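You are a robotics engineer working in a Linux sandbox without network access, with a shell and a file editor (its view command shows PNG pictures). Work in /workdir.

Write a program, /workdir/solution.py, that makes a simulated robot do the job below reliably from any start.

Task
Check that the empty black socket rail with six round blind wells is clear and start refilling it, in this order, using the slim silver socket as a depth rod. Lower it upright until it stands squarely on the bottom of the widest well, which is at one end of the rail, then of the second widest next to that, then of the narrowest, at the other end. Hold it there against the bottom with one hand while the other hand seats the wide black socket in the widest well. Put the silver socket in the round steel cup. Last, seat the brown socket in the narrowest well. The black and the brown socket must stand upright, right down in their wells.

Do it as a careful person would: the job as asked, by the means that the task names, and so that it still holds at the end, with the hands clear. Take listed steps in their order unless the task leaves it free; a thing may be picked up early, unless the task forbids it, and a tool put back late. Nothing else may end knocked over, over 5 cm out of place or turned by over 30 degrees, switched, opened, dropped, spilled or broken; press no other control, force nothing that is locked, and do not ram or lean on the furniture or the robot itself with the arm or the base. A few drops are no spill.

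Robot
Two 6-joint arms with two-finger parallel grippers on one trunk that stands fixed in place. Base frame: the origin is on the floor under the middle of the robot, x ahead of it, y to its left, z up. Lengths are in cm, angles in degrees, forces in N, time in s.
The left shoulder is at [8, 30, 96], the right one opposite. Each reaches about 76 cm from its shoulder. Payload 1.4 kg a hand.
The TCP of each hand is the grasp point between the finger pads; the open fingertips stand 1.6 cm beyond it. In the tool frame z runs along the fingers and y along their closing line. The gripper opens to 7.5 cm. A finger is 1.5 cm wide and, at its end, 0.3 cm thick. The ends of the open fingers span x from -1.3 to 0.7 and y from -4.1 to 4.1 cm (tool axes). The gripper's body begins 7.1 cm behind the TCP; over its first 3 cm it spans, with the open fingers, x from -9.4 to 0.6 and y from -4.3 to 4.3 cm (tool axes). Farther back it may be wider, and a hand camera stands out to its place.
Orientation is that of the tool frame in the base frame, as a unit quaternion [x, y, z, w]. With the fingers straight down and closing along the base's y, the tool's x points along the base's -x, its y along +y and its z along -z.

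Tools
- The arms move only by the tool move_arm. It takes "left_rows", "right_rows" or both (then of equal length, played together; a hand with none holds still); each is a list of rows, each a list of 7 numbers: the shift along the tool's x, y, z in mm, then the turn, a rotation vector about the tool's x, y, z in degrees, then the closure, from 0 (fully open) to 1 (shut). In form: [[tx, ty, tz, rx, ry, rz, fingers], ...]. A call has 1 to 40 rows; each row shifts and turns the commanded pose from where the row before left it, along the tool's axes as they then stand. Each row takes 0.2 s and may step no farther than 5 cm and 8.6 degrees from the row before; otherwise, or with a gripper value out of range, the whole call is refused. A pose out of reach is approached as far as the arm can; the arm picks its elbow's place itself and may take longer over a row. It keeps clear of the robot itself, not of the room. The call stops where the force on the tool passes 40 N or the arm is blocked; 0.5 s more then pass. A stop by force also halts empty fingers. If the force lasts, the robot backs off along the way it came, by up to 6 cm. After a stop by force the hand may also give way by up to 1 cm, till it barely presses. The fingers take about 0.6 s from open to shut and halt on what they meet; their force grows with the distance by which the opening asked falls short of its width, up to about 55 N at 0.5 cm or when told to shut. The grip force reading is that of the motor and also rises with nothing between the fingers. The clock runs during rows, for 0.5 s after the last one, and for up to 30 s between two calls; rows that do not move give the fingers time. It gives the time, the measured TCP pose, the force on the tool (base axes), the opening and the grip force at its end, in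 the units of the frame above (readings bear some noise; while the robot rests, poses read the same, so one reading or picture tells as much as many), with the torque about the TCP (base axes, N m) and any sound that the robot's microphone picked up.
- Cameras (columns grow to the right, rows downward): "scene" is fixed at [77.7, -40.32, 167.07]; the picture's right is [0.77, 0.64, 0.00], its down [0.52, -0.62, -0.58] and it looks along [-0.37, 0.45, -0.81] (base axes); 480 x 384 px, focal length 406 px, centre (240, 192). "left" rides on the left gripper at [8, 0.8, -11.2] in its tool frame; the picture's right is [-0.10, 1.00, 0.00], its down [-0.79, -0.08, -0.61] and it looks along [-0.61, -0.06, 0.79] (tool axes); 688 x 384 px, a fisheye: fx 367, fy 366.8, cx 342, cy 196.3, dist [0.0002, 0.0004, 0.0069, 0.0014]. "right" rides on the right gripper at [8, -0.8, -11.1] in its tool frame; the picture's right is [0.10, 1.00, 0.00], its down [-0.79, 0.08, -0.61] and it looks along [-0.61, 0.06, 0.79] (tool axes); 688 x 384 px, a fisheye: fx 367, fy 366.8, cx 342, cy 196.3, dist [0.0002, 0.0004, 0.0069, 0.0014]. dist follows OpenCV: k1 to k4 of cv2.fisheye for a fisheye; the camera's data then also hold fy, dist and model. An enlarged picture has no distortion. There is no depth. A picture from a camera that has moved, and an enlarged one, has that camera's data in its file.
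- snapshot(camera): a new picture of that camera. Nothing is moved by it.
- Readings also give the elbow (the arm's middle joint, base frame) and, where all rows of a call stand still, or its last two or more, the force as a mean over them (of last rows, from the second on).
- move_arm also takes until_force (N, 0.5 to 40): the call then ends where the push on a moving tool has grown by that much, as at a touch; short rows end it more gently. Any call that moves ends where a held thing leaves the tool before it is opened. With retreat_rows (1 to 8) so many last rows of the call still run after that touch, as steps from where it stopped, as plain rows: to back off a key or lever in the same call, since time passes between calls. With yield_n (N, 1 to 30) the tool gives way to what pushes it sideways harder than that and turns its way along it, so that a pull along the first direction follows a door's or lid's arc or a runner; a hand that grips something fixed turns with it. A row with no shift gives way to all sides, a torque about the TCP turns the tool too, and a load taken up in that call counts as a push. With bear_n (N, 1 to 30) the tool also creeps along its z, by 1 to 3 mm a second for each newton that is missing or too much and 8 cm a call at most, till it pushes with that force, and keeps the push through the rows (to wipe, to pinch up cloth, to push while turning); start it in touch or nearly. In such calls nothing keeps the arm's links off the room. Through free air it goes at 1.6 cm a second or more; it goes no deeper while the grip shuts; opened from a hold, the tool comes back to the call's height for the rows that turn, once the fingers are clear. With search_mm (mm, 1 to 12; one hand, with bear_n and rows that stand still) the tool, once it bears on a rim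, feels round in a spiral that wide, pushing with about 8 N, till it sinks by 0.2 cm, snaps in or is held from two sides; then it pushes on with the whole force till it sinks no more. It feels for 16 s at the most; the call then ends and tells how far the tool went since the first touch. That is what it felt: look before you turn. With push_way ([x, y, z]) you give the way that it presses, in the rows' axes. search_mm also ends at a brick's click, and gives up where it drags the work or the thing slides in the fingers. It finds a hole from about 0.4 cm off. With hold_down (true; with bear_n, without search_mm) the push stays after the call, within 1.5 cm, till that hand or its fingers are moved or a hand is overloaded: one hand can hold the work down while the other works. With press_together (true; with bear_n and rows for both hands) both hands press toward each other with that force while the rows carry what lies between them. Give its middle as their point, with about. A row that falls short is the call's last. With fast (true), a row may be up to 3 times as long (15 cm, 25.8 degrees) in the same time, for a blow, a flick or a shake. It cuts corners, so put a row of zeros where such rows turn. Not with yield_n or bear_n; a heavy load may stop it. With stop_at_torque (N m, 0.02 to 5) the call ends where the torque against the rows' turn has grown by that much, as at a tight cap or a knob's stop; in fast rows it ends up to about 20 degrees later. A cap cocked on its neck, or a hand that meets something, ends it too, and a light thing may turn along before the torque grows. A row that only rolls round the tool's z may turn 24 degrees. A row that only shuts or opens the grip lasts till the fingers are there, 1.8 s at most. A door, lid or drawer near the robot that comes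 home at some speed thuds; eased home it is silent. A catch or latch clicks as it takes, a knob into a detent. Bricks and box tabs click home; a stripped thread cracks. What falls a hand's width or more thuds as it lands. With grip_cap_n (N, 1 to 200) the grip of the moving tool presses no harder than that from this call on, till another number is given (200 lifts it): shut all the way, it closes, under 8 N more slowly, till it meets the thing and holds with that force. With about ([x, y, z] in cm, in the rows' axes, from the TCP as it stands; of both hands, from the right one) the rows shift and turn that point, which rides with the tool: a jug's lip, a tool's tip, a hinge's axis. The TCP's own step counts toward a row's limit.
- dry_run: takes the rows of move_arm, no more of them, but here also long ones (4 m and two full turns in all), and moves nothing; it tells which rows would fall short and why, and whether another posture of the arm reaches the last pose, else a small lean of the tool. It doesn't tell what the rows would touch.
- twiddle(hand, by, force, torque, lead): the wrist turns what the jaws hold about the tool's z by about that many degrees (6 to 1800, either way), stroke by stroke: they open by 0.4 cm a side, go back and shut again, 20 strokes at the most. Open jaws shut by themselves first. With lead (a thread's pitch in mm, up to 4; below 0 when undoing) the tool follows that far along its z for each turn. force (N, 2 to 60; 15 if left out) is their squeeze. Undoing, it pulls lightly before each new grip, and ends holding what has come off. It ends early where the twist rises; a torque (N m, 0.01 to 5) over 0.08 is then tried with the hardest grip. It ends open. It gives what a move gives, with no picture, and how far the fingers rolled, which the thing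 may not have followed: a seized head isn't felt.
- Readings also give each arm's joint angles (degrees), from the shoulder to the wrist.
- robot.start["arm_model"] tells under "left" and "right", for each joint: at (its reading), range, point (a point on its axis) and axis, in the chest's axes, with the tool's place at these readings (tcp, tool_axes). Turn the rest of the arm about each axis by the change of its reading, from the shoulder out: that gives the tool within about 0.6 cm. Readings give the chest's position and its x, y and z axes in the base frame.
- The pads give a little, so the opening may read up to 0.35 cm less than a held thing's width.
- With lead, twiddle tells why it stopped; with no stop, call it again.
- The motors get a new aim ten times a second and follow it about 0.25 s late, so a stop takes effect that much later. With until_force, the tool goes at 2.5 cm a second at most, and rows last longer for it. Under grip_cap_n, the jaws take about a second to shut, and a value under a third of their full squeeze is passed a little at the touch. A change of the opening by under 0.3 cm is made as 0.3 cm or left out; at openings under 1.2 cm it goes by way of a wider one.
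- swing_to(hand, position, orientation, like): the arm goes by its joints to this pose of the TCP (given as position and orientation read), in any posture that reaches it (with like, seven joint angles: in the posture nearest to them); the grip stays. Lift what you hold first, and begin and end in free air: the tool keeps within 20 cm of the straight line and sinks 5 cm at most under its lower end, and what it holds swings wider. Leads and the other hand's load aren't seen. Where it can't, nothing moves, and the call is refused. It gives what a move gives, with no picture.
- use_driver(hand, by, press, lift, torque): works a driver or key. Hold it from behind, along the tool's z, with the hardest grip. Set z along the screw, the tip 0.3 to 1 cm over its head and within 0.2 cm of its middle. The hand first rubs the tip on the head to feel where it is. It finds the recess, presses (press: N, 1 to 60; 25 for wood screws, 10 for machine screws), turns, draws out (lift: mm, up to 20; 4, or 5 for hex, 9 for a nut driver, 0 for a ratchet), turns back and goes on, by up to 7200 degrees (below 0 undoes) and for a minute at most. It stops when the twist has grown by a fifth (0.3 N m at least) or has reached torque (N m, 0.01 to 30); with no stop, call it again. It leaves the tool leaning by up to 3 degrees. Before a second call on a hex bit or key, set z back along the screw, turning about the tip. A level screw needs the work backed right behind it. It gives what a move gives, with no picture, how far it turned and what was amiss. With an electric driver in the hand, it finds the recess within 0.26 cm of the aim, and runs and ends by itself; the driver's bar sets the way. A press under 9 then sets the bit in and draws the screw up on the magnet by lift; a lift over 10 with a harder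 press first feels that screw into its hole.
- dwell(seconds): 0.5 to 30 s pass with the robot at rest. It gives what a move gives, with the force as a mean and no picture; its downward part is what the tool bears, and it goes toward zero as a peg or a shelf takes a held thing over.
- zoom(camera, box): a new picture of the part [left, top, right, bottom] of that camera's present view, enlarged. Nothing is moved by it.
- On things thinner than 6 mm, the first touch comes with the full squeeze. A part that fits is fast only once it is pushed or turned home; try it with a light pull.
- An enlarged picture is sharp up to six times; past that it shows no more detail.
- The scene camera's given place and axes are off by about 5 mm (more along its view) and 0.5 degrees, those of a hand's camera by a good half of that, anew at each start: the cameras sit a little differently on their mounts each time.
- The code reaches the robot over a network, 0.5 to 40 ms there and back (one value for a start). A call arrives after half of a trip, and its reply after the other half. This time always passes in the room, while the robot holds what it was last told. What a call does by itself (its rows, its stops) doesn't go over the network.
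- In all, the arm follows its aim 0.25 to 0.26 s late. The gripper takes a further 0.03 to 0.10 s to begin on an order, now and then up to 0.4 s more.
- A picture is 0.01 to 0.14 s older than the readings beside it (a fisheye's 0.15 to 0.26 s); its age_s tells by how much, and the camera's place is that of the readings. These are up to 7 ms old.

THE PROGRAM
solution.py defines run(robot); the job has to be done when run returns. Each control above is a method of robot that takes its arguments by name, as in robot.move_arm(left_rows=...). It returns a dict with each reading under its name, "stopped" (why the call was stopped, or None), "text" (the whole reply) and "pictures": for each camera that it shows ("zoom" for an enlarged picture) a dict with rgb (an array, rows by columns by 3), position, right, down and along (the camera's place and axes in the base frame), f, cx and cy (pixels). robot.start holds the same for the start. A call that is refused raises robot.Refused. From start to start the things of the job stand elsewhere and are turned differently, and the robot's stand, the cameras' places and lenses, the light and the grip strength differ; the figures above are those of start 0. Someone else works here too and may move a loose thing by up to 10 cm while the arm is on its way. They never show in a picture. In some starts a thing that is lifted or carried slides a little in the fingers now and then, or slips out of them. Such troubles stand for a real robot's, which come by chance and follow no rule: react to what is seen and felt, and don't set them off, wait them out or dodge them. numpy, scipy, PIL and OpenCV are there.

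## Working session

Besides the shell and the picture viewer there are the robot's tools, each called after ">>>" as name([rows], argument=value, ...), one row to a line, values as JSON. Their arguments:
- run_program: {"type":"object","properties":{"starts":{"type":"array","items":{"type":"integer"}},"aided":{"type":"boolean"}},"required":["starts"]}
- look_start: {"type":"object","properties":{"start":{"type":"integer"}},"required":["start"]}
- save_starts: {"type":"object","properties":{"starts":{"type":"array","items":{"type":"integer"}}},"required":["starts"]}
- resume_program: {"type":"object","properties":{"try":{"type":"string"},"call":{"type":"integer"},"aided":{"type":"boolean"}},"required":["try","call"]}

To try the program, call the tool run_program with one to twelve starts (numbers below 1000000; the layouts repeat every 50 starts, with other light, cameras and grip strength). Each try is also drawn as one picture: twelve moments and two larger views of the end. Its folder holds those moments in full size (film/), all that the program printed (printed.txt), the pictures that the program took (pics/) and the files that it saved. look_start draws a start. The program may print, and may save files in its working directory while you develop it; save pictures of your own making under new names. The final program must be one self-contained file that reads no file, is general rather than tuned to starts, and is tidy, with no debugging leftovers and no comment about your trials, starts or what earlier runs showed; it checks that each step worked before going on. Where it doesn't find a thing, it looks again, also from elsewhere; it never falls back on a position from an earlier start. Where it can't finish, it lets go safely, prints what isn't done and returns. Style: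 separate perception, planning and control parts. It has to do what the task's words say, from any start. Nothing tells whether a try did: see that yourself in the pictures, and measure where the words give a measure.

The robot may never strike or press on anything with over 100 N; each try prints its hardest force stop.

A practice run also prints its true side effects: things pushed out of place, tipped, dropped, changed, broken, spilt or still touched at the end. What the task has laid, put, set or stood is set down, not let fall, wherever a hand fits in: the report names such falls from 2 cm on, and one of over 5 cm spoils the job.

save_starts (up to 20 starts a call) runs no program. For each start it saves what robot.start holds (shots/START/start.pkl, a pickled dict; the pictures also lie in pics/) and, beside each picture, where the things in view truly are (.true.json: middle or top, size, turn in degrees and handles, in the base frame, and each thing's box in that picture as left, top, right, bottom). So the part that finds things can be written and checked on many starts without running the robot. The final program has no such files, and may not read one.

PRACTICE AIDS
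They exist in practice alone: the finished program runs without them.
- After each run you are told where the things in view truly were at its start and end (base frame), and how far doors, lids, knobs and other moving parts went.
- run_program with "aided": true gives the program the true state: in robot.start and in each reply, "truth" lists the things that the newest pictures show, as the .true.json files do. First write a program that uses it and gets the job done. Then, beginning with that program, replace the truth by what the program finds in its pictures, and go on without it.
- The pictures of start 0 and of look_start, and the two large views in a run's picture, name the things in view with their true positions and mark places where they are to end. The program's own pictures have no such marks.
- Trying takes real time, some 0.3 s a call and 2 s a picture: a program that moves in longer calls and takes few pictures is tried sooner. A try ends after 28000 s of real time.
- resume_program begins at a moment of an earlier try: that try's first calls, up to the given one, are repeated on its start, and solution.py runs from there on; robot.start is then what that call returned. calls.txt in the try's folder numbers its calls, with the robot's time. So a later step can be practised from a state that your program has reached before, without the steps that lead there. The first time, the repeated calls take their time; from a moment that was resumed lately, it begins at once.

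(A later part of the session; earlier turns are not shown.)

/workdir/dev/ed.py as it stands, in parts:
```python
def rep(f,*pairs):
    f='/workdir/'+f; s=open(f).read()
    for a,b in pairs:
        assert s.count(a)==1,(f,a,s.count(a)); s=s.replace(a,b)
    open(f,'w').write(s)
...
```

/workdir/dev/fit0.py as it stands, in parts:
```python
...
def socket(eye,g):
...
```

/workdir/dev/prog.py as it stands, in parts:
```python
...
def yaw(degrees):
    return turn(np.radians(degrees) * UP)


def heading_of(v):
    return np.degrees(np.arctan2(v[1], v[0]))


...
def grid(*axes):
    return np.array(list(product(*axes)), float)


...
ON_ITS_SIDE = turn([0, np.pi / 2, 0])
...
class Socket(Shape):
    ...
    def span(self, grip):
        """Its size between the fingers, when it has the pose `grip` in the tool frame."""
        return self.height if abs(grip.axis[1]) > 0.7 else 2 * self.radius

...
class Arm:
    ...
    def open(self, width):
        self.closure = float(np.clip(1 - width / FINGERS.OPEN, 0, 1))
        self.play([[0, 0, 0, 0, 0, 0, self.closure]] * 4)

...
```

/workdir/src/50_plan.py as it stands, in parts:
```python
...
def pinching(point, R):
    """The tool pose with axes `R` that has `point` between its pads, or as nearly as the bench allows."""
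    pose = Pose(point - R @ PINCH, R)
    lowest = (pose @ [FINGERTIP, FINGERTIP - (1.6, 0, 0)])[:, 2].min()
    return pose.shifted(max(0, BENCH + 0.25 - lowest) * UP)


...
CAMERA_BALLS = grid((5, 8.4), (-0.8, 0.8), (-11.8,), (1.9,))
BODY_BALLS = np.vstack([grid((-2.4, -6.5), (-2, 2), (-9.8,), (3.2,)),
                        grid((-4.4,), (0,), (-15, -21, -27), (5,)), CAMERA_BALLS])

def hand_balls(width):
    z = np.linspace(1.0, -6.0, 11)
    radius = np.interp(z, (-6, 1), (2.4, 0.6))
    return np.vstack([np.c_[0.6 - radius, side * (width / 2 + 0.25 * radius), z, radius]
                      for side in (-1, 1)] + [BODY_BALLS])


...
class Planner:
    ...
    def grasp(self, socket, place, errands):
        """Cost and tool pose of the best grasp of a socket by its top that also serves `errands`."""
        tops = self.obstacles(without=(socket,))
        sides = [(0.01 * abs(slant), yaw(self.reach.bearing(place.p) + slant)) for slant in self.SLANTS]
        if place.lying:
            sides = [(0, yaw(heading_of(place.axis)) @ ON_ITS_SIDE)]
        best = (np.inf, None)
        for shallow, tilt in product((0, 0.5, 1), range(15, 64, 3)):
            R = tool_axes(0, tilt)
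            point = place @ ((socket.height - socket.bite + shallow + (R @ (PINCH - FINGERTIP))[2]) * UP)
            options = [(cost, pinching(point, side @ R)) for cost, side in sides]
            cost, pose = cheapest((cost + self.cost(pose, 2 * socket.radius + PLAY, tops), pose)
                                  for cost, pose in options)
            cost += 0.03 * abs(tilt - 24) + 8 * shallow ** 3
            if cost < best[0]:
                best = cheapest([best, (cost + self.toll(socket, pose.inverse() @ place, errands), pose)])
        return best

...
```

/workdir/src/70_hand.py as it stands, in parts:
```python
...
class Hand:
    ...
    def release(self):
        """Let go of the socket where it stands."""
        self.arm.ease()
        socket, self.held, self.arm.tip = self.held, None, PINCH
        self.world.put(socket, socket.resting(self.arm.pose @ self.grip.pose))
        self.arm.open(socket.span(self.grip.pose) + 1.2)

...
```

View /workdir/dev/a.png

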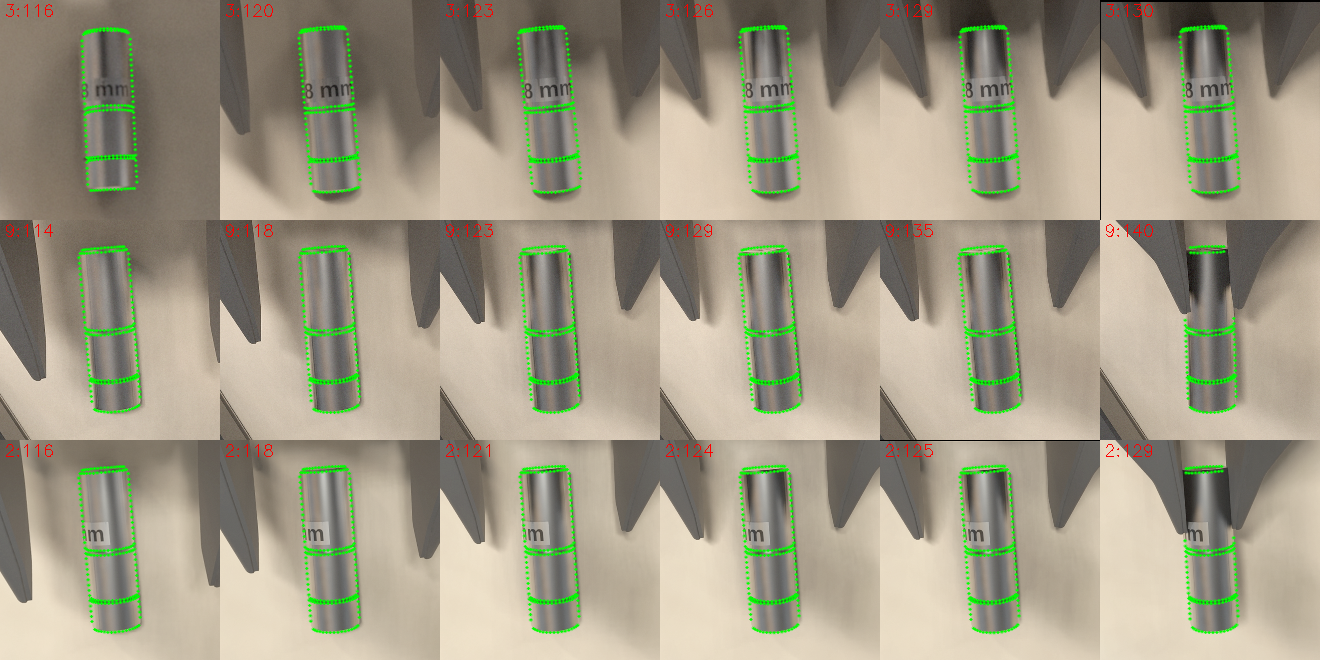

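```bash
cd /workdir && cat dev/t_plan.py | head -30; export OMP_NUM_THREADS=1 OPENBLAS_NUM_THREADS=1; python3 dev/t_plan.py "range(0,40)" > /tmp/plan_before.txt; tail -3 /tmp/plan_before.txt | cut -c1-250
python3 - <<'E'
import sys; sys.path.insert(0,'dev')
from ed import *
rep('src/50_plan.py',
('''BODY_BALLS = np.vstack([grid((-2.4, -6.5), (-2, 2), (-9.8,), (3.2,)),
''','''BODY_BALLS = np.vstack([grid((-2.4, -6.5), (-2, 2), (-9.8,), (3.2,)), grid((-8.4,), (-3, 0, 3), (-8.1,), (1.2,)),
'''),
('''    return np.vstack([np.c_[0.6 - radius, side * (width / 2 + 0.25 * radius), z, radius]
                      for side in (-1, 1)] + [BODY_BALLS])
''','''    fingers = [np.c_[0.6 - radius, side * (width / 2 + 0.25 * radius), z, radius] for side in (-1, 1)]
    slanted_edges = [np.c_[0.7 * z - 1.3, 0 * z + side * width / 2, z, 0 * z + 0.5] for side in (-1, 0, 1)]
    return np.vstack(fingers + slanted_edges + [BODY_BALLS])
'''),
('BENCH + 0.25 - lowest','BENCH + 0.05 - lowest'),
('''            sides = [(0, yaw(heading_of(place.axis)) @ ON_ITS_SIDE)]
''','''            sides = [(0, yaw(heading_of(place.axis)) @ ON_ITS_SIDE)]
            tops = np.vstack([tops, self.world.clutter])      # the hand's body comes low
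'''))
rep('src/70_hand.py',('self.arm.open(socket.span(self.grip.pose) + 1.2)','self.arm.open(max(self.arm.width, socket.span(self.grip.pose)) + 1.2)'))
E
dev/build.sh; python3 dev/t_plan.py "range(0,40)" > /tmp/plan_after.txt; diff <(sed -E 's/[0-9.]+s$//' /tmp/plan_before.txt) <(sed -E 's/[0-9.]+s$//' /tmp/plan_after.txt) | cut -c1-250 | head -40
```

```text
import sys,pickle,time; sys.path.insert(0,'dev'); from prog import *; from lay import layout
np.set_printoptions(suppress=True,precision=2,linewidth=170)
N={SILVER:'deep socket',BLACK:'impact socket',BROWN:'wrench socket',RAIL:'socket rail',CUP:'steel parts cup'}
for s in eval(sys.argv[1]):
    st=pickle.load(open(f'shots/{s}/start.pkl','rb')); T=layout(s); w=World()
    for k,n in N.items(): w.put(k,Pose([*T[n]['centre'][:2],86],yaw(60)))
    for pitch in (-5,0,5):
        L,R=[Planner(Reach(st,h),w,Pose(R=turn([0,np.radians(pitch),0])),Pose([29,y,103],tool_axes(0,25))) for h,y in(('left',-30),('right',30))]; t0=time.time(); out=[]
        for P,sock,er in ((L,SILVER,[L.in_well(0),L.in_well(1)]),(R,SILVER,[R.in_well(5),R.in_cup()]),(L,BLACK,[L.in_well(0)]),(R,BROWN,[R.in_well(5)])):
            c,g=P.grasp(sock,w.places[sock],er)
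            if g is None: out.append('NONE'); continue
            gr=g.inverse()@w.places[sock]; d=P.delivery(sock,gr,er[-1]); d0=P.delivery(sock,gr,er[0]); sl=min(P.reach.slack(P.holding(gr,*d0[1:]).shifted(3*UP)@P.to_reading))
            out.append(f'{c:4.1f} t{degrees_between(g.axis,-UP):2.0f} s{np.degrees(np.arctan2(*g.axis[1::-1]))-P.reach.bearing(g.p):3.0f} b{86+sock.height-(g@FINGERTIP)[2]:.1f} k{sl:.1f}'+(f' (n{np.linalg.norm((d[1].foot-w.places[CUP].p)[:2]):.1f} l{d[1].lean} d{d[1].drop})' if len(er[-1])>1 else ''))
        print(s,'%2d'%pitch,' | '.join(out),f'{time.time()-t0:.1f}s')
39 -5  0.6 t45 s  0 b2.1 k3.7 |  0.4 t36 s  0 b2.1 k3.0 (n0.0 l0 d0) |  0.5 t42 s -0 b1.9 k3.0 |  0.4 t36 s -0 b1.9 k3.3 0.6s
39  0  0.5 t39 s  0 b2.1 k3.1 |  0.3 t33 s -0 b2.1 k3.8 (n0.0 l0 d0) |  0.4 t39 s -0 b1.9 k3.8 |  0.2 t30 s  0 b1.9 k2.8 0.7s
39  5  0.4 t36 s  0 b2.1 k3.9 |  0.1 t27 s  0 b2.1 k3.2 (n0.0 l0 d0) |  0.3 t33 s  0 b1.9 k3.3 |  0.1 t27 s  0 b1.9 k3.6 0.7s
1557 dev/prog.py
```

```bash
cd /workdir; ls; wc -l src/*; cat dev/build.sh; ls runs | tail -20
```

```text
dev
pics
runs
shots
solution.py
src
start0
   31 src/00_head.py
   97 src/10_geometry.py
  172 src/20_shapes.py
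  272 src/30_view.py
   59 src/40_camera.py
  274 src/50_plan.py
  125 src/60_arm.py
  340 src/70_hand.py
  187 src/80_job.py
 1557 total
#!/bin/bash
cd /workdir; cat src/*.py > dev/prog.py
if [ "$1" = final ]; then cp dev/prog.py solution.py; else cat dev/prog.py dev/trace.py $1 > solution.py; fi
python3 -c "import ast;ast.parse(open('solution.py').read())" && wc -l dev/prog.py
020_start38
020_start39
020_start51
020_start54
020_start57
020_start58
020_start67
021_start19
021_start25
021_start28
021_start51
021_start54
021_start58
022_start0
022_start2
022_start3
023_start0
023_start12
023_start3
023_start9
```

```bash
cd /workdir; cat src/00_head.py src/10_geometry.py src/20_shapes.py src/30_view.py
```

```text
"""Sound three wells of the socket rail with the silver socket, then seat two sockets.

The arms are soft and their readings are a centimetre or two off, so all fine work is done
by eye. Each thing has a model of its edges, which is fitted to enlarged pictures. The scene
camera finds the things; a hand's camera then tells where that hand, and the socket in it,
truly are in relation to them. Touch is felt as a hand that stops following its command.

Lengths are in cm, in the base frame unless another is named.
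"""
from collections import namedtuple
from contextlib import suppress
from copy import copy
from itertools import product

import cv2
import numpy as np
from scipy.ndimage import gaussian_filter1d
from scipy.spatial.transform import Rotation

BENCH = 86.0                              # height of the bench top
WORK_AREA = ((28, 88), (-46, 42))         # the part of it that is searched, in x and y


class Mishap(Exception):
    """A step did not work out; it may be tried again, once the `lost` things have been found."""

    def __init__(self, text, *lost):
        super().__init__(text)
        self.lost = list(lost)


# ======================================================================
# Geometry
# ======================================================================

UP = np.array([0.0, 0.0, 1.0])
LEVEL = np.array([1.0, 1.0, 0.0])


def unit(v):
    return np.asarray(v, float) / (np.linalg.norm(v) + 1e-12)


def turn(v):
    """Rotation matrix of a rotation vector (radians)."""
    return cv2.Rodrigues(np.asarray(v, float))[0]


def yaw(degrees):
    return turn(np.radians(degrees) * UP)


def heading_of(v):
    return np.degrees(np.arctan2(v[1], v[0]))


def turn_vector(R):
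    return Rotation.from_matrix(R).as_rotvec()


def turn_onto(a, b):
    """The least rotation that takes direction a to direction b."""
    axis = np.cross(unit(a), unit(b))
    return turn(unit(axis) * np.arctan2(np.linalg.norm(axis), unit(a) @ unit(b)))


def degrees_between(a, b):
    return np.degrees(np.arccos(np.clip(unit(a) @ unit(b), -1, 1)))


class Pose:
    """A rigid placement; `a @ b` composes poses or carries points."""

    def __init__(self, p=(0, 0, 0), R=np.eye(3)):
        self.p, self.R = np.array(p, float), np.array(R, float)

    def __matmul__(self, other):
        if isinstance(other, Pose):
            return Pose(self.R @ other.p + self.p, self.R @ other.R)
        return np.asarray(other, float) @ self.R.T + self.p

    @property
    def axis(self):
        return self.R[:, 2]

    @property
    def lean(self):
        return degrees_between(self.axis, UP)

    @property
    def lying(self):
        return self.lean > 50

    def inverse(self):
        return Pose(-self.R.T @ self.p, self.R.T)

    def shifted(self, by):
        return Pose(self.p + by, self.R)

    def turned(self, R, about):
        return Pose(about + R @ (self.p - about), R @ self.R)

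    def towards(self, other, share):
        swing = turn_vector(other.R @ self.R.T)
        return Pose(self.p + share * (other.p - self.p), turn(share * swing) @ self.R)

    def gap(self, other):
        """Distance (cm) and angle (degrees) to another pose."""
        return (np.linalg.norm(other.p - self.p),
                np.degrees(np.linalg.norm(turn_vector(other.R @ self.R.T))))


def spread(shift, angle, axes=np.eye(3)):
    """Covariance of a pose from standard deviations (cm, degrees) along `axes`."""
    deviation = np.r_[np.broadcast_to(shift, 3), np.radians(np.broadcast_to(angle, 3))]
    frame = np.kron(np.eye(2), axes)
    return frame @ np.diag(deviation ** 2) @ frame.T


def circle(radius, height, count=16):
    angle = np.linspace(0, 2 * np.pi, count, endpoint=False)
    return np.c_[radius * np.cos(angle), radius * np.sin(angle), np.full(count, height)]


def grid(*axes):
    return np.array(list(product(*axes)), float)


# ======================================================================
# Perception: what the things look like
# ======================================================================
# A shape's frame lies in the middle of its foot, z up. edges(eye) samples the edges seen
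# from `eye`, one row each: place, direction, outward side, sign and weight. Sign 1 means
# that the outward side is the brighter one, 0 that it may be either.

ON_ITS_SIDE = turn([0, np.pi / 2, 0])


class Shape:
    grain = 0.1          # finest detail that a search for it uses
    convincing = 0.42    # least score at which a fit of it is believed
    ways = [Pose()]      # how it may stand on a spot
    fallen = []          # and how it may lie there
    repeats = ()         # shifts after which it looks much the same

    def resting(self, pose):
        """The pose near this one in which it rests on the bench."""
        axis, height = (pose.axis * LEVEL, self.radius) if self.fallen and pose.lying else (UP, 0)
        return Pose(pose.p * LEVEL + (BENCH + height) * UP, turn_onto(pose.axis, axis) @ pose.R)


def straight(a, b, outward, count, sign, weight):
    a, b = np.asarray(a, float), np.asarray(b, float)
    share = (np.arange(count)[:, None] + 0.5) / count
    return np.hstack([a + share * (b - a),
                      np.tile(np.r_[unit(b - a), outward, sign, weight], (count, 1))])


def curved(centre, radius, bearing, half_angle, outward, count, sign, weight):
    """Samples of a level arc; `outward` None is away from its centre."""
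    angle = bearing + half_angle * (2 * np.arange(count) + 1 - count) / count
    radial = np.c_[np.cos(angle), np.sin(angle), 0 * angle]
    outward = radial if outward is None else np.tile(outward, (count, 1))
    return np.hstack([centre + radius * radial, np.cross(UP, radial), outward,
                      np.tile([sign, weight], (count, 1))])


def flanks(eye, radius, low, high, count, sign, weight):
    """The two straight outlines of an upright cylinder."""
    bearing = np.arctan2(eye[1], eye[0])
    half = np.arccos(min(1.0, radius / np.hypot(*eye[:2])))
    sides = [np.array([np.cos(a), np.sin(a), 0]) for a in (bearing - half, bearing + half)]
    return np.vstack([straight(radius * s + low * UP, radius * s + high * UP, s, count, sign, weight)
                      for s in sides])


class Socket(Shape):
    """A socket: a dark bore in each end, a band round its middle and a groove near its foot."""

    def __init__(self, name, radius, height, bores, groove, dark, bite, convincing=Shape.convincing):
        self.name, self.radius, self.height, self.convincing = name, radius, height, convincing
        self.bores, self.groove, self.sign = bores, groove, int(dark)
        self.bite = bite     # how far the fingers reach down from its top
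        self.tops = self.corners = np.vstack([circle(radius, height), circle(radius, 0)])
        self.fallen = [Pose(R=yaw(angle)) @ Pose((-height / 2, 0, radius), ON_ITS_SIDE)
                       for angle in range(0, 360, 15)]
        self.end_for_end = Pose(height * UP, turn([np.pi, 0, 0]))

    def span(self, grip):
        """Its size between the fingers, when it has the pose `grip` in the tool frame."""
        return self.height if abs(grip.axis[1]) > 0.7 else 2 * self.radius

    def edges(self, eye):
        near = np.arctan2(eye[1], eye[0])
        far = near + np.pi
        r, h = self.radius, self.height

        def arc(height, radius, bearing, outward, sign, weight):
            return curved(height * UP, radius, bearing, 1.25, outward, 16, sign, weight)

        rows = [flanks(eye, r, 0.1, h - 0.15, 28, self.sign, 1),
                arc(0.0, r - 0.015, near if eye[2] > 0 else far, -UP, self.sign, 1),
                arc(h - 0.02, r - 0.06, far if eye[2] > h else near, UP, self.sign, 1),
                arc(h - 0.09, r, near, UP, 0, 0.6),
                arc(h / 2 + 0.05, r, near, UP, 0, 0.5),
                arc(h / 2 - 0.09, r, near, UP, 0, 0.5),
                arc(self.groove + 0.04, r, near, UP, 1, 0.5),
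                arc(self.groove - 0.04, r, near, -UP, 1, 0.5)]
        for bore, level, beyond in zip(self.bores, (h - 0.08, 0), (eye[2] - h, -eye[2])):
            if beyond > 0.2 * np.hypot(*eye[:2]):
                rows.append(curved(level * UP, bore, near, np.pi, None, 24, 1, 0.5 if self.sign else 1.5))
        return np.vstack(rows)


class Rail(Shape):
    """The rail; its x runs from the narrowest well to the widest."""

    name = "socket rail"
    grain = 0.25
    ways = [Pose(R=yaw(angle)) for angle in range(0, 360, 6)]
    repeats = ((-3.3, 0, 0), (3.3, 0, 0))
    FLOOR, RIM = 0.4, 2.23
    WELLS = ((8.008, 1.709), (4.365, 1.584), (0.917, 1.522),
             (-2.401, 1.459), (-5.527, 1.334), (-8.465, 1.275))     # place along it, radius
    corners = grid((-10.05, 10.05), (-2.05, 2.05), (0, RIM))
    tops = grid(np.linspace(-10, 10, 21), (-2, 0, 2), (RIM,))

    def bottom(self, well):
        return np.array([self.WELLS[well][0], 0, self.FLOOR])

    def edges(self, eye):
        signs = np.array([(1, 1, 1), (-1, 1, 1), (-1, -1, 1), (1, -1, 1)])
        faces = np.array([(0, 1, 0), (-1, 0, 0), (0, -1, 0), (1, 0, 0)])
        top, foot = signs * (10.044, 2.032, 2.111), signs * (9.935, 1.977, -0.05)
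        facing = np.sum(faces * (eye - top), 1) > 0
        rows = [curved(np.array([along, 0, self.RIM]), radius, 0, np.pi, None, 32, 1, 0.7)
                for along, radius in self.WELLS]
        for k, face in enumerate(faces):
            ends, long = [k, (k + 1) % 4], k % 2 == 0
            count = 60 if long else 12
            if facing[k]:
                rows.append(straight(*foot[ends], face - UP, count, 1, 0.6))
                rows.append(straight(*top[ends], face, count, 0, 0.5))
            else:
                rows.append(straight(*top[ends], face + UP, count, 1, 1 if long else 0.2))
            if facing[k] != facing[k - 1]:
                rows.append(straight(top[k] - 1.6 * UP, top[k], face + faces[k - 1], 10, 1, 1.5))
        return np.vstack(rows)


class Cup(Shape):
    name = "steel cup"
    grain = 0.2
    FLOOR, RIM = 0.25, 5.0
    tops = circle(4.92, RIM, 60)
    corners = np.vstack([circle(5, 0), circle(5, RIM)])

    def edges(self, eye):
        near = np.arctan2(eye[1], eye[0])
        return np.vstack([curved(4.91 * UP, 4.99, near + np.pi, 1.45, None, 50, 1, 1),
                          curved(4.96 * UP, 4.844, near, 1.5, None, 50, 1, 1),
                          curved(0.03 * UP, 4.79, near, 1.1, -UP, 40, 0, 0.5),
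                          flanks(eye, 4.96, 0.4, 4.7, 16, 0, 0.7)])


class Fingers(Shape):
    """The gripper, in the tool frame; edges() are those of the fully open fingers."""

    OPEN = 7.5
    corners = grid((-3, 0.6), (-4.4, 4.4), (-1.5, 1.6))

    def edges(self, eye):
        rows = []
        for side in (-1, 1):
            inner, flip = np.array([0, side * self.OPEN / 2, 0]), np.array([1, side, 1])
            for a, b, outward, count, weight in (
                    ((0.6, 0.3, 1.35), (0.6, 0.63, -0.5), (0, 1, 0), 20, 1),
                    ((-0.93, 0.03, 1.35), (-3.02, 0.03, -1.5), (0, -1, 0), 20, 1),
                    ((0.6, 0.08, 1.54), (0.6, 0.18, 1.54), (1, 0, 1), 3, 2)):
                rows.append(straight(inner + flip * a, inner + flip * b, flip * outward, count, 1, weight))
        return np.vstack(rows)

    @staticmethod
    def parts(width):
        """Corners of the convex parts that a hand's camera sees."""
        tip = [(0.6, 0, 1.6), (0.6, 0.27, 1.6), (-0.8, 0, 1.6),
               (0.6, 0, -0.8), (0.6, 0.7, -0.8), (-2.5, 0, -0.8)]
        root = tip[3:] + [(0.6, 0, -7), (0.6, 2.6, -4.5), (0.6, 2.6, -7), (-6.5, 0, -7)]
        fingers = [(np.array(part) + (0, width / 2, 0)) * (1, side, 1)
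                   for part in (tip, root) for side in (-1, 1)]
        return fingers + [grid((-9.4, 0.6), (-4.5, 4.5), (-7.1, -10))]


SILVER = Socket("silver socket", 0.77, 5.0, (0.414, 0.33), 0.95, dark=False, bite=2.1)
BLACK = Socket("black socket", 1.593, 3.0, (1.107, 0.52), 0.5, dark=True, bite=1.9)
BROWN = Socket("brown socket", 1.15, 4.0, (0.726, 0.52), 0.76, dark=True, bite=1.9, convincing=0.35)
RAIL, CUP, FINGERS = Rail(), Cup(), Fingers()
WIDEST, SECOND, NARROWEST = 0, 1, 5


# ======================================================================
# Perception: fitting shapes to pictures
# ======================================================================

Contour = namedtuple("Contour", "points pixels normals sign weight share")
Hint = namedtuple("Hint", "response pose")
Belief = namedtuple("Belief", "pose cov pivot")     # cov: of a shift, and a turn about pivot
Match = namedtuple("Match", "pose cov score share merit")

EVIDENCE = 150.0      # as how many independent edge points a whole outline counts
FOUND = 0.57          # least score of the best fit in a search of the whole work area


class View:
    """An undistorted picture, the place of its camera and what blocks its sight."""

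    def __init__(self, picture, pose):
        self.pose, self.f, self.rgb = pose, picture["f"], picture["rgb"]
        self.centre = np.array([picture["cx"], picture["cy"]]) - 0.5
        self.gray = self.rgb @ np.float32([0, 0.3, 0.7])      # brown and bench differ most in blue
        self.size = np.array(self.gray.shape[::-1])
        self.blocked_beyond = np.full(self.gray.shape, np.inf, np.float32)
        self.pyramid = {}

    def project(self, points):
        local = self.pose.inverse() @ points
        depth = np.maximum(local[..., 2], 0.1)
        return self.centre + self.f * local[..., :2] / depth[..., None], depth

    def pixels_per_cm(self, point):
        return self.f / self.project(point)[1]

    def sees(self, points):
        pixels, depth = self.project(points)
        seen = (pixels > 4).all(1) & (pixels < self.size - 5).all(1) & (depth > 1)
        column, row = pixels[seen].round().astype(int).T
        seen[seen] = depth[seen] < self.blocked_beyond[row, column]
        return seen

    def onto_bench(self, shape, pose):
        """The pose slid along the line of sight until the shape rests on the bench."""
        sight = pose.p - self.pose.p
        return pose.shifted(sight * (shape.resting(pose).p - pose.p)[2] / sight[2])

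    def block(self, corners, depth=None):
        """Mark the hull of `corners` as hiding all that lies beyond `depth`."""
        pixels, depths = self.project(corners)
        if depths.min() < 1:
            return
        hull = cv2.convexHull(np.clip(pixels, -9000, 9000).round().astype(np.int32))
        mask = cv2.fillConvexPoly(np.zeros(self.gray.shape, np.uint8), hull, 1)
        cv2.polylines(mask, [hull], True, 1, int(4 + 0.1 * self.f / depths.mean()))
        depth = depths.mean() if depth is None else depth
        self.blocked_beyond[mask > 0] = np.minimum(self.blocked_beyond[mask > 0], depth)

    def changes_since(self, earlier):
        """A copy in which all is blocked that looks as it did in an earlier picture."""
        ratio = cv2.GaussianBlur(np.log((self.gray + 20) / (earlier.gray + 20)), (0, 0), 1.5)
        changed = cv2.dilate(np.uint8(abs(ratio - np.median(ratio)) > 0.15), np.ones((15, 15)))
        view = copy(self)
        view.blocked_beyond, view.pyramid = np.where(changed, self.blocked_beyond, 0), {}
        return view

    def contour(self, shape, pose, floor=None):
        """A shape's edge samples in the picture; with `floor`, only those seen above it."""
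        rows = shape.edges(pose.inverse() @ self.pose.p)
        points = pose @ rows[:, :3]
        pixels = self.project(points)[0]
        along, outward = (self.project(points + 0.01 * rows[:, k:k + 3] @ pose.R.T)[0] - pixels
                          for k in (3, 6))
        normals = along[:, ::-1] * [-1, 1] / (np.linalg.norm(along, axis=1)[:, None] + 1e-12)
        normals[np.sum(normals * outward, 1) < 0] *= -1
        keep = np.ones(len(rows), bool) if floor is None else self.sees(points) & (points[:, 2] > floor)
        weight = rows[keep, 10] / rows[:, 10].sum()
        return Contour(points[keep], pixels[keep], normals[keep], rows[keep, 9], weight, weight.sum())

    def slopes(self, step):
        """Edge directions, with and without sign, in a copy `step` times smaller."""
        if step not in self.pyramid:
            small = cv2.resize(np.log(self.gray + 20), None, fx=1 / step, fy=1 / step,
                               interpolation=cv2.INTER_AREA)
            small = cv2.GaussianBlur(small, (0, 0), 0.9)
            x, y = cv2.Sobel(small, -1, 1, 0) / 8, cv2.Sobel(small, -1, 0, 1) / 8
            x, y = np.array([x, y]) / (np.hypot(x, y) + 0.015)
            free = cv2.resize(np.float32(self.blocked_beyond > 0), small.shape[::-1])
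            self.pyramid[step] = np.dstack([x, y, x * x - y * y, 2 * x * y]) * free[..., None]
        return self.pyramid[step]

    def edges_near(self, contour, reach):
        """Offsets along each sample's normal, and strengths, of its four best edges."""
        steps = np.arange(-reach - 4, reach + 5)
        sideways = contour.normals[:, ::-1] * [1, -1]
        across = contour.pixels[:, None] + contour.normals[:, None] * steps[:, None]
        strip = np.mean([cv2.remap(self.gray, np.float32(across + k * sideways[:, None]), None,
                                   cv2.INTER_LINEAR, borderMode=cv2.BORDER_REPLICATE)
                         for k in range(-3, 4)], 0)
        level = gaussian_filter1d(strip, 1.0, axis=1)[:, 4:-4]
        slope = gaussian_filter1d(strip, 1.0, axis=1, order=1)
        slope = np.where(contour.sign[:, None] == 0, abs(slope), slope)
        before, here, after = slope[:, 3:-5], slope[:, 4:-4], slope[:, 5:-3]
        peak = (here > before) & (here >= after) & (here > 0)
        bend = np.minimum(before - 2 * here + after, -1e-6)
        offsets = steps[4:-4] + peak * 0.5 * (before - after) / bend
        contrast = peak * here / (0.7 + 0.012 * level)
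        best = np.argsort(-contrast, axis=1)[:, :4]
        contrast = np.take_along_axis(contrast, best, 1)
        strength = contrast ** 2 / (1 + contrast ** 2) * (0.7 + 0.15 * np.log1p(contrast))
        return np.take_along_axis(offsets, best, 1), strength

    def sensitivity(self, contour, pivot):
        """Pixels along each normal per unit of shift, and of turn about `pivot`."""
        depth = self.project(contour.points)[1]
        radial = np.sum(contour.normals * (contour.pixels - self.centre), 1)
        per_shift = np.c_[self.f * contour.normals, -radial] / depth[:, None] @ self.pose.R.T
        return np.hstack([per_shift, np.cross(contour.points - pivot, per_shift)])


def slide(view, shape, pose, radius):
    """Slide a shape's outline over the picture near `pose`; returns the two best, distinct Hints."""
    scale = view.pixels_per_cm(pose.p)
    step = 2 ** max(0, round(2 * np.log2(shape.grain * scale)) / 2)
    field, contour = view.slopes(step), view.contour(shape, pose)
    cells = np.round((contour.pixels + 0.5) / step - 0.5).astype(int)
    first, size, room = cells.min(0), np.ptp(cells, axis=0) + 1, int(radius * scale / step) + 1
    if size.max() > 600:
        return []
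    x, y = contour.normals.T
    plain = 1 - 0.7 * contour.sign
    stencil = np.zeros((size[1], size[0], 4), np.float32)
    np.add.at(stencil, tuple((cells - first).T[::-1]), contour.weight[:, None] * np.c_[
        x * contour.sign, y * contour.sign, (x * x - y * y) * plain, 2 * x * y * plain])
    patch = cv2.warpAffine(field, np.c_[np.eye(2), room - first], tuple(map(int, size + 2 * room)),
                           flags=cv2.INTER_NEAREST)
    responses, hints = cv2.matchTemplate(patch, stencil, cv2.TM_CCORR), []
    for _ in range(2):
        _, response, _, spot = cv2.minMaxLoc(responses)
        hints.append(Hint(response, pose.shifted(view.pose.R[:, :2] @ (np.array(spot) - room) * step / scale)))
        cv2.circle(responses, spot, int(1.5 * scale / step), -1, -1)
    return hints


def shortlist(view, hints, count):
    """The poses of the best hints, but no more than three for any one spot in the picture."""
    poses = []
    for _, pose in sorted(hints, key=lambda hint: -hint.response):
        gaps = [np.linalg.norm(view.project(other.p)[0] - view.project(pose.p)[0]) for other in poses]
        if np.sum(np.less(gaps, 1.5 * view.pixels_per_cm(pose.p))) < 3:
            poses.append(pose)
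        if len(poses) == count:
            break
    return poses


def refine(view, shape, belief, pose, floor=-np.inf, trials=32):
    """Draw a shape's edges from `pose` onto those of the picture, within what `belief` allows."""
    prior = np.linalg.inv(belief.cov)
    random = np.random.default_rng(0)
    scale = view.pixels_per_cm(pose.p)
    noise = 0.6 + 0.008 * scale
    for reach in (int(4 + 3 * shape.grain * scale), int(4 + 0.1 * scale), int(3 + 0.03 * scale)):
        contour = view.contour(shape, pose, floor)
        if contour.share < 0.12:
            return Match(pose, belief.cov, 0.0, 0.0, -np.inf)
        pivot = pose @ (belief.pose.inverse() @ belief.pivot)
        strayed = np.r_[pivot - belief.pivot, turn_vector(pose.R @ belief.pose.R.T)]
        offsets, strengths = view.edges_near(contour, reach)
        J = view.sensitivity(contour, pivot)
        scatter = np.linalg.inv((J.T * contour.weight) @ J / (reach / 2.5) ** 2 + prior)
        steps = random.standard_normal((trials, 6)) @ np.linalg.cholesky(scatter).T
        steps[0] = 0
        for width in np.geomspace(max(noise, reach / 4), noise, 7):
            closeness = 1 / (1 + ((offsets - (steps @ J.T)[..., None]) / width) ** 2)
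            pick = (strengths * closeness).argmax(2)[..., None]
            trust = np.take_along_axis(strengths * closeness ** 2, pick, 2)[..., 0]
            trust *= EVIDENCE * contour.weight / width ** 2
            aims = np.take_along_axis(offsets[None], pick, 2)[..., 0]
            information = (J.T * trust[:, None]) @ J + prior
            steps = np.linalg.solve(information, ((trust * aims) @ J - prior @ strayed)[..., None])[..., 0]
        misses = offsets - (steps @ J.T)[..., None]
        support = (strengths / (1 + (misses / noise) ** 2)).max(2) @ contour.weight
        merit = support - np.sum((steps + strayed) @ prior * (steps + strayed), 1) / EVIDENCE
        best = merit.argmax()
        pose = pose.turned(turn(steps[best, 3:]), pivot).shifted(steps[best, :3])
    return Match(pose, np.linalg.inv(information[best]), support[best] / contour.share,
                 contour.share, merit[best])


def locate(view, shape, belief, radius, floor=-np.inf):
    """The best fit of a shape within about `radius` of where it is believed to be."""
    def best_of(poses):
        return max((refine(view, shape, belief, pose, floor) for pose in poses), key=lambda m: m.merit)

    def farther(pose, by):
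        return pose.shifted(by * unit(pose.p - view.pose.p))

    samples = np.random.default_rng(0).standard_normal((16, 6)) @ np.linalg.cholesky(belief.cov).T
    guesses = [farther(belief.pose.turned(turn(sample[3:]), belief.pose.p), sample[:3] @ view.pose.axis)
               for sample in samples * np.linspace(0, 1, len(samples))[:, None] ** 0.5]
    hints = [hint for guess in guesses for hint in slide(view, shape, guess, radius)]
    match = best_of([belief.pose] + shortlist(view, hints, 9 if radius > 2 else 4))
    if radius > 2:      # its distance is the least certain part
        guesses = [farther(Pose(match.pose.p, R), share * radius)
                   for R in (match.pose.R, belief.pose.R) for share in np.linspace(-0.6, 0.6, 9)]
        match = best_of([match.pose] + [hint.pose for guess in guesses
                                        for hint in slide(view, shape, guess, 1.5)[:1]])
    for pose in [match.pose.shifted(match.pose.R @ shift) for shift in shape.repeats]:
        rival = refine(view, shape, belief._replace(pose=pose), pose, floor)
        if rival.score > match.score + 0.06 and rival.share > 0.25:
            match = rival
    return match


def follow(view, shape, belief, radius, jolt, margin, floor):
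    """Fit a shape where it is expected, unless a fit that allows for a `jolt` is better by `margin`."""
    calm = locate(view, shape, belief, radius, floor)
    jolted = locate(view, shape, belief._replace(cov=belief.cov + jolt), radius + 1.2, floor)
    return jolted if min(jolted.merit - calm.merit, jolted.score - calm.score) > margin else calm


def search(view, shape, ways, doubt):
    """Fits of a shape that rests in one of `ways` anywhere in the work area."""
    spacing = (5 + 30 * shape.grain) * np.clip((view.pose.p[2] - BENCH) / 70, 0.4, 1)
    spots = grid(*(np.arange(low + spacing / 2, high, spacing) for low, high in WORK_AREA), (BENCH,))
    spots = spots[(abs(view.project(spots)[0] / view.size - 0.5) < 0.6).all(1)]
    hints = [hint for spot, way in product(spots, ways)
             for hint in slide(view, shape, way.shifted(spot), 0.7 * spacing)]
    poses = [view.onto_bench(shape, pose) for pose in shortlist(view, hints, 10)]
    poses += [pose @ shape.end_for_end for pose in poses if pose.lying]
    doubt = doubt + spread((1, 1, 0.1), (0.1, 0.1, 4))
    return [locate(view, shape, Belief(pose, doubt, pose.p), 1.0) for pose in poses]


def groove_credit(view, shape, pose):
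    """What a socket's fit gains if a dark line runs where its groove should be."""
    if not isinstance(shape, Socket):
        return 0.0
    eye = pose.inverse() @ view.pose.p
    arcs = [curved(height * UP, shape.radius, np.arctan2(eye[1], eye[0]), 0.8, UP, 60, 0, 0)[:, :3]
            for height in shape.groove + np.linspace(-0.3, 0.3, 31)]
    strip = cv2.remap(view.gray, np.float32(view.project(pose @ arcs)[0]), None, cv2.INTER_LINEAR)
    profile = np.log(strip + 8).mean(1)
    return np.clip(np.max(np.minimum(profile[:-10], profile[10:]) - profile[5:-5]) / 2, 0, 0.15)


def find(view, shape, doubt, earlier=None):
    """Where a shape stands, if it is to be seen; `doubt` is the covariance of the camera's own pose.

    Given an `earlier` picture by the same camera, a socket is also sought lying on its side.
    """
    matches = search(view, shape, shape.ways, doubt)
    if earlier:
        matches += search(view.changes_since(earlier), shape, shape.fallen, doubt)
    rated = [(match, groove_credit(view, shape, match.pose)) for match in matches if match.share > 0.5]
    best, credit = max(rated, key=lambda pair: pair[0].merit + pair[1], default=(None, 0))
    if best is None or best.score + credit < FOUND:
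        return None
    near_by = view.pose.p[2] - BENCH < 50       # then its size tells its distance
    return shape.resting(best.pose if near_by else view.onto_bench(shape, best.pose))


def clutter(view):
    """Tops of whatever may stand where the picture does not show bare bench."""
    spots = grid(*(np.arange(low - 6, high, 1.0) for low, high in WORK_AREA), (BENCH,))
    spots = spots[view.sees(spots)]
    column, row = view.project(spots)[0].round().astype(int).T
    colour = cv2.blur(view.rgb, (5, 5))[row, column] + 1.0
    warmth, light = np.log(colour[:, 0] / colour[:, 2]), colour.sum(1)
    lit = light > np.median(light)
    odd = (abs(warmth - np.median(warmth[lit])) > 0.2) | (light < 0.3 * np.median(light[lit]))
    return spots[odd] + 3.5 * UP
```

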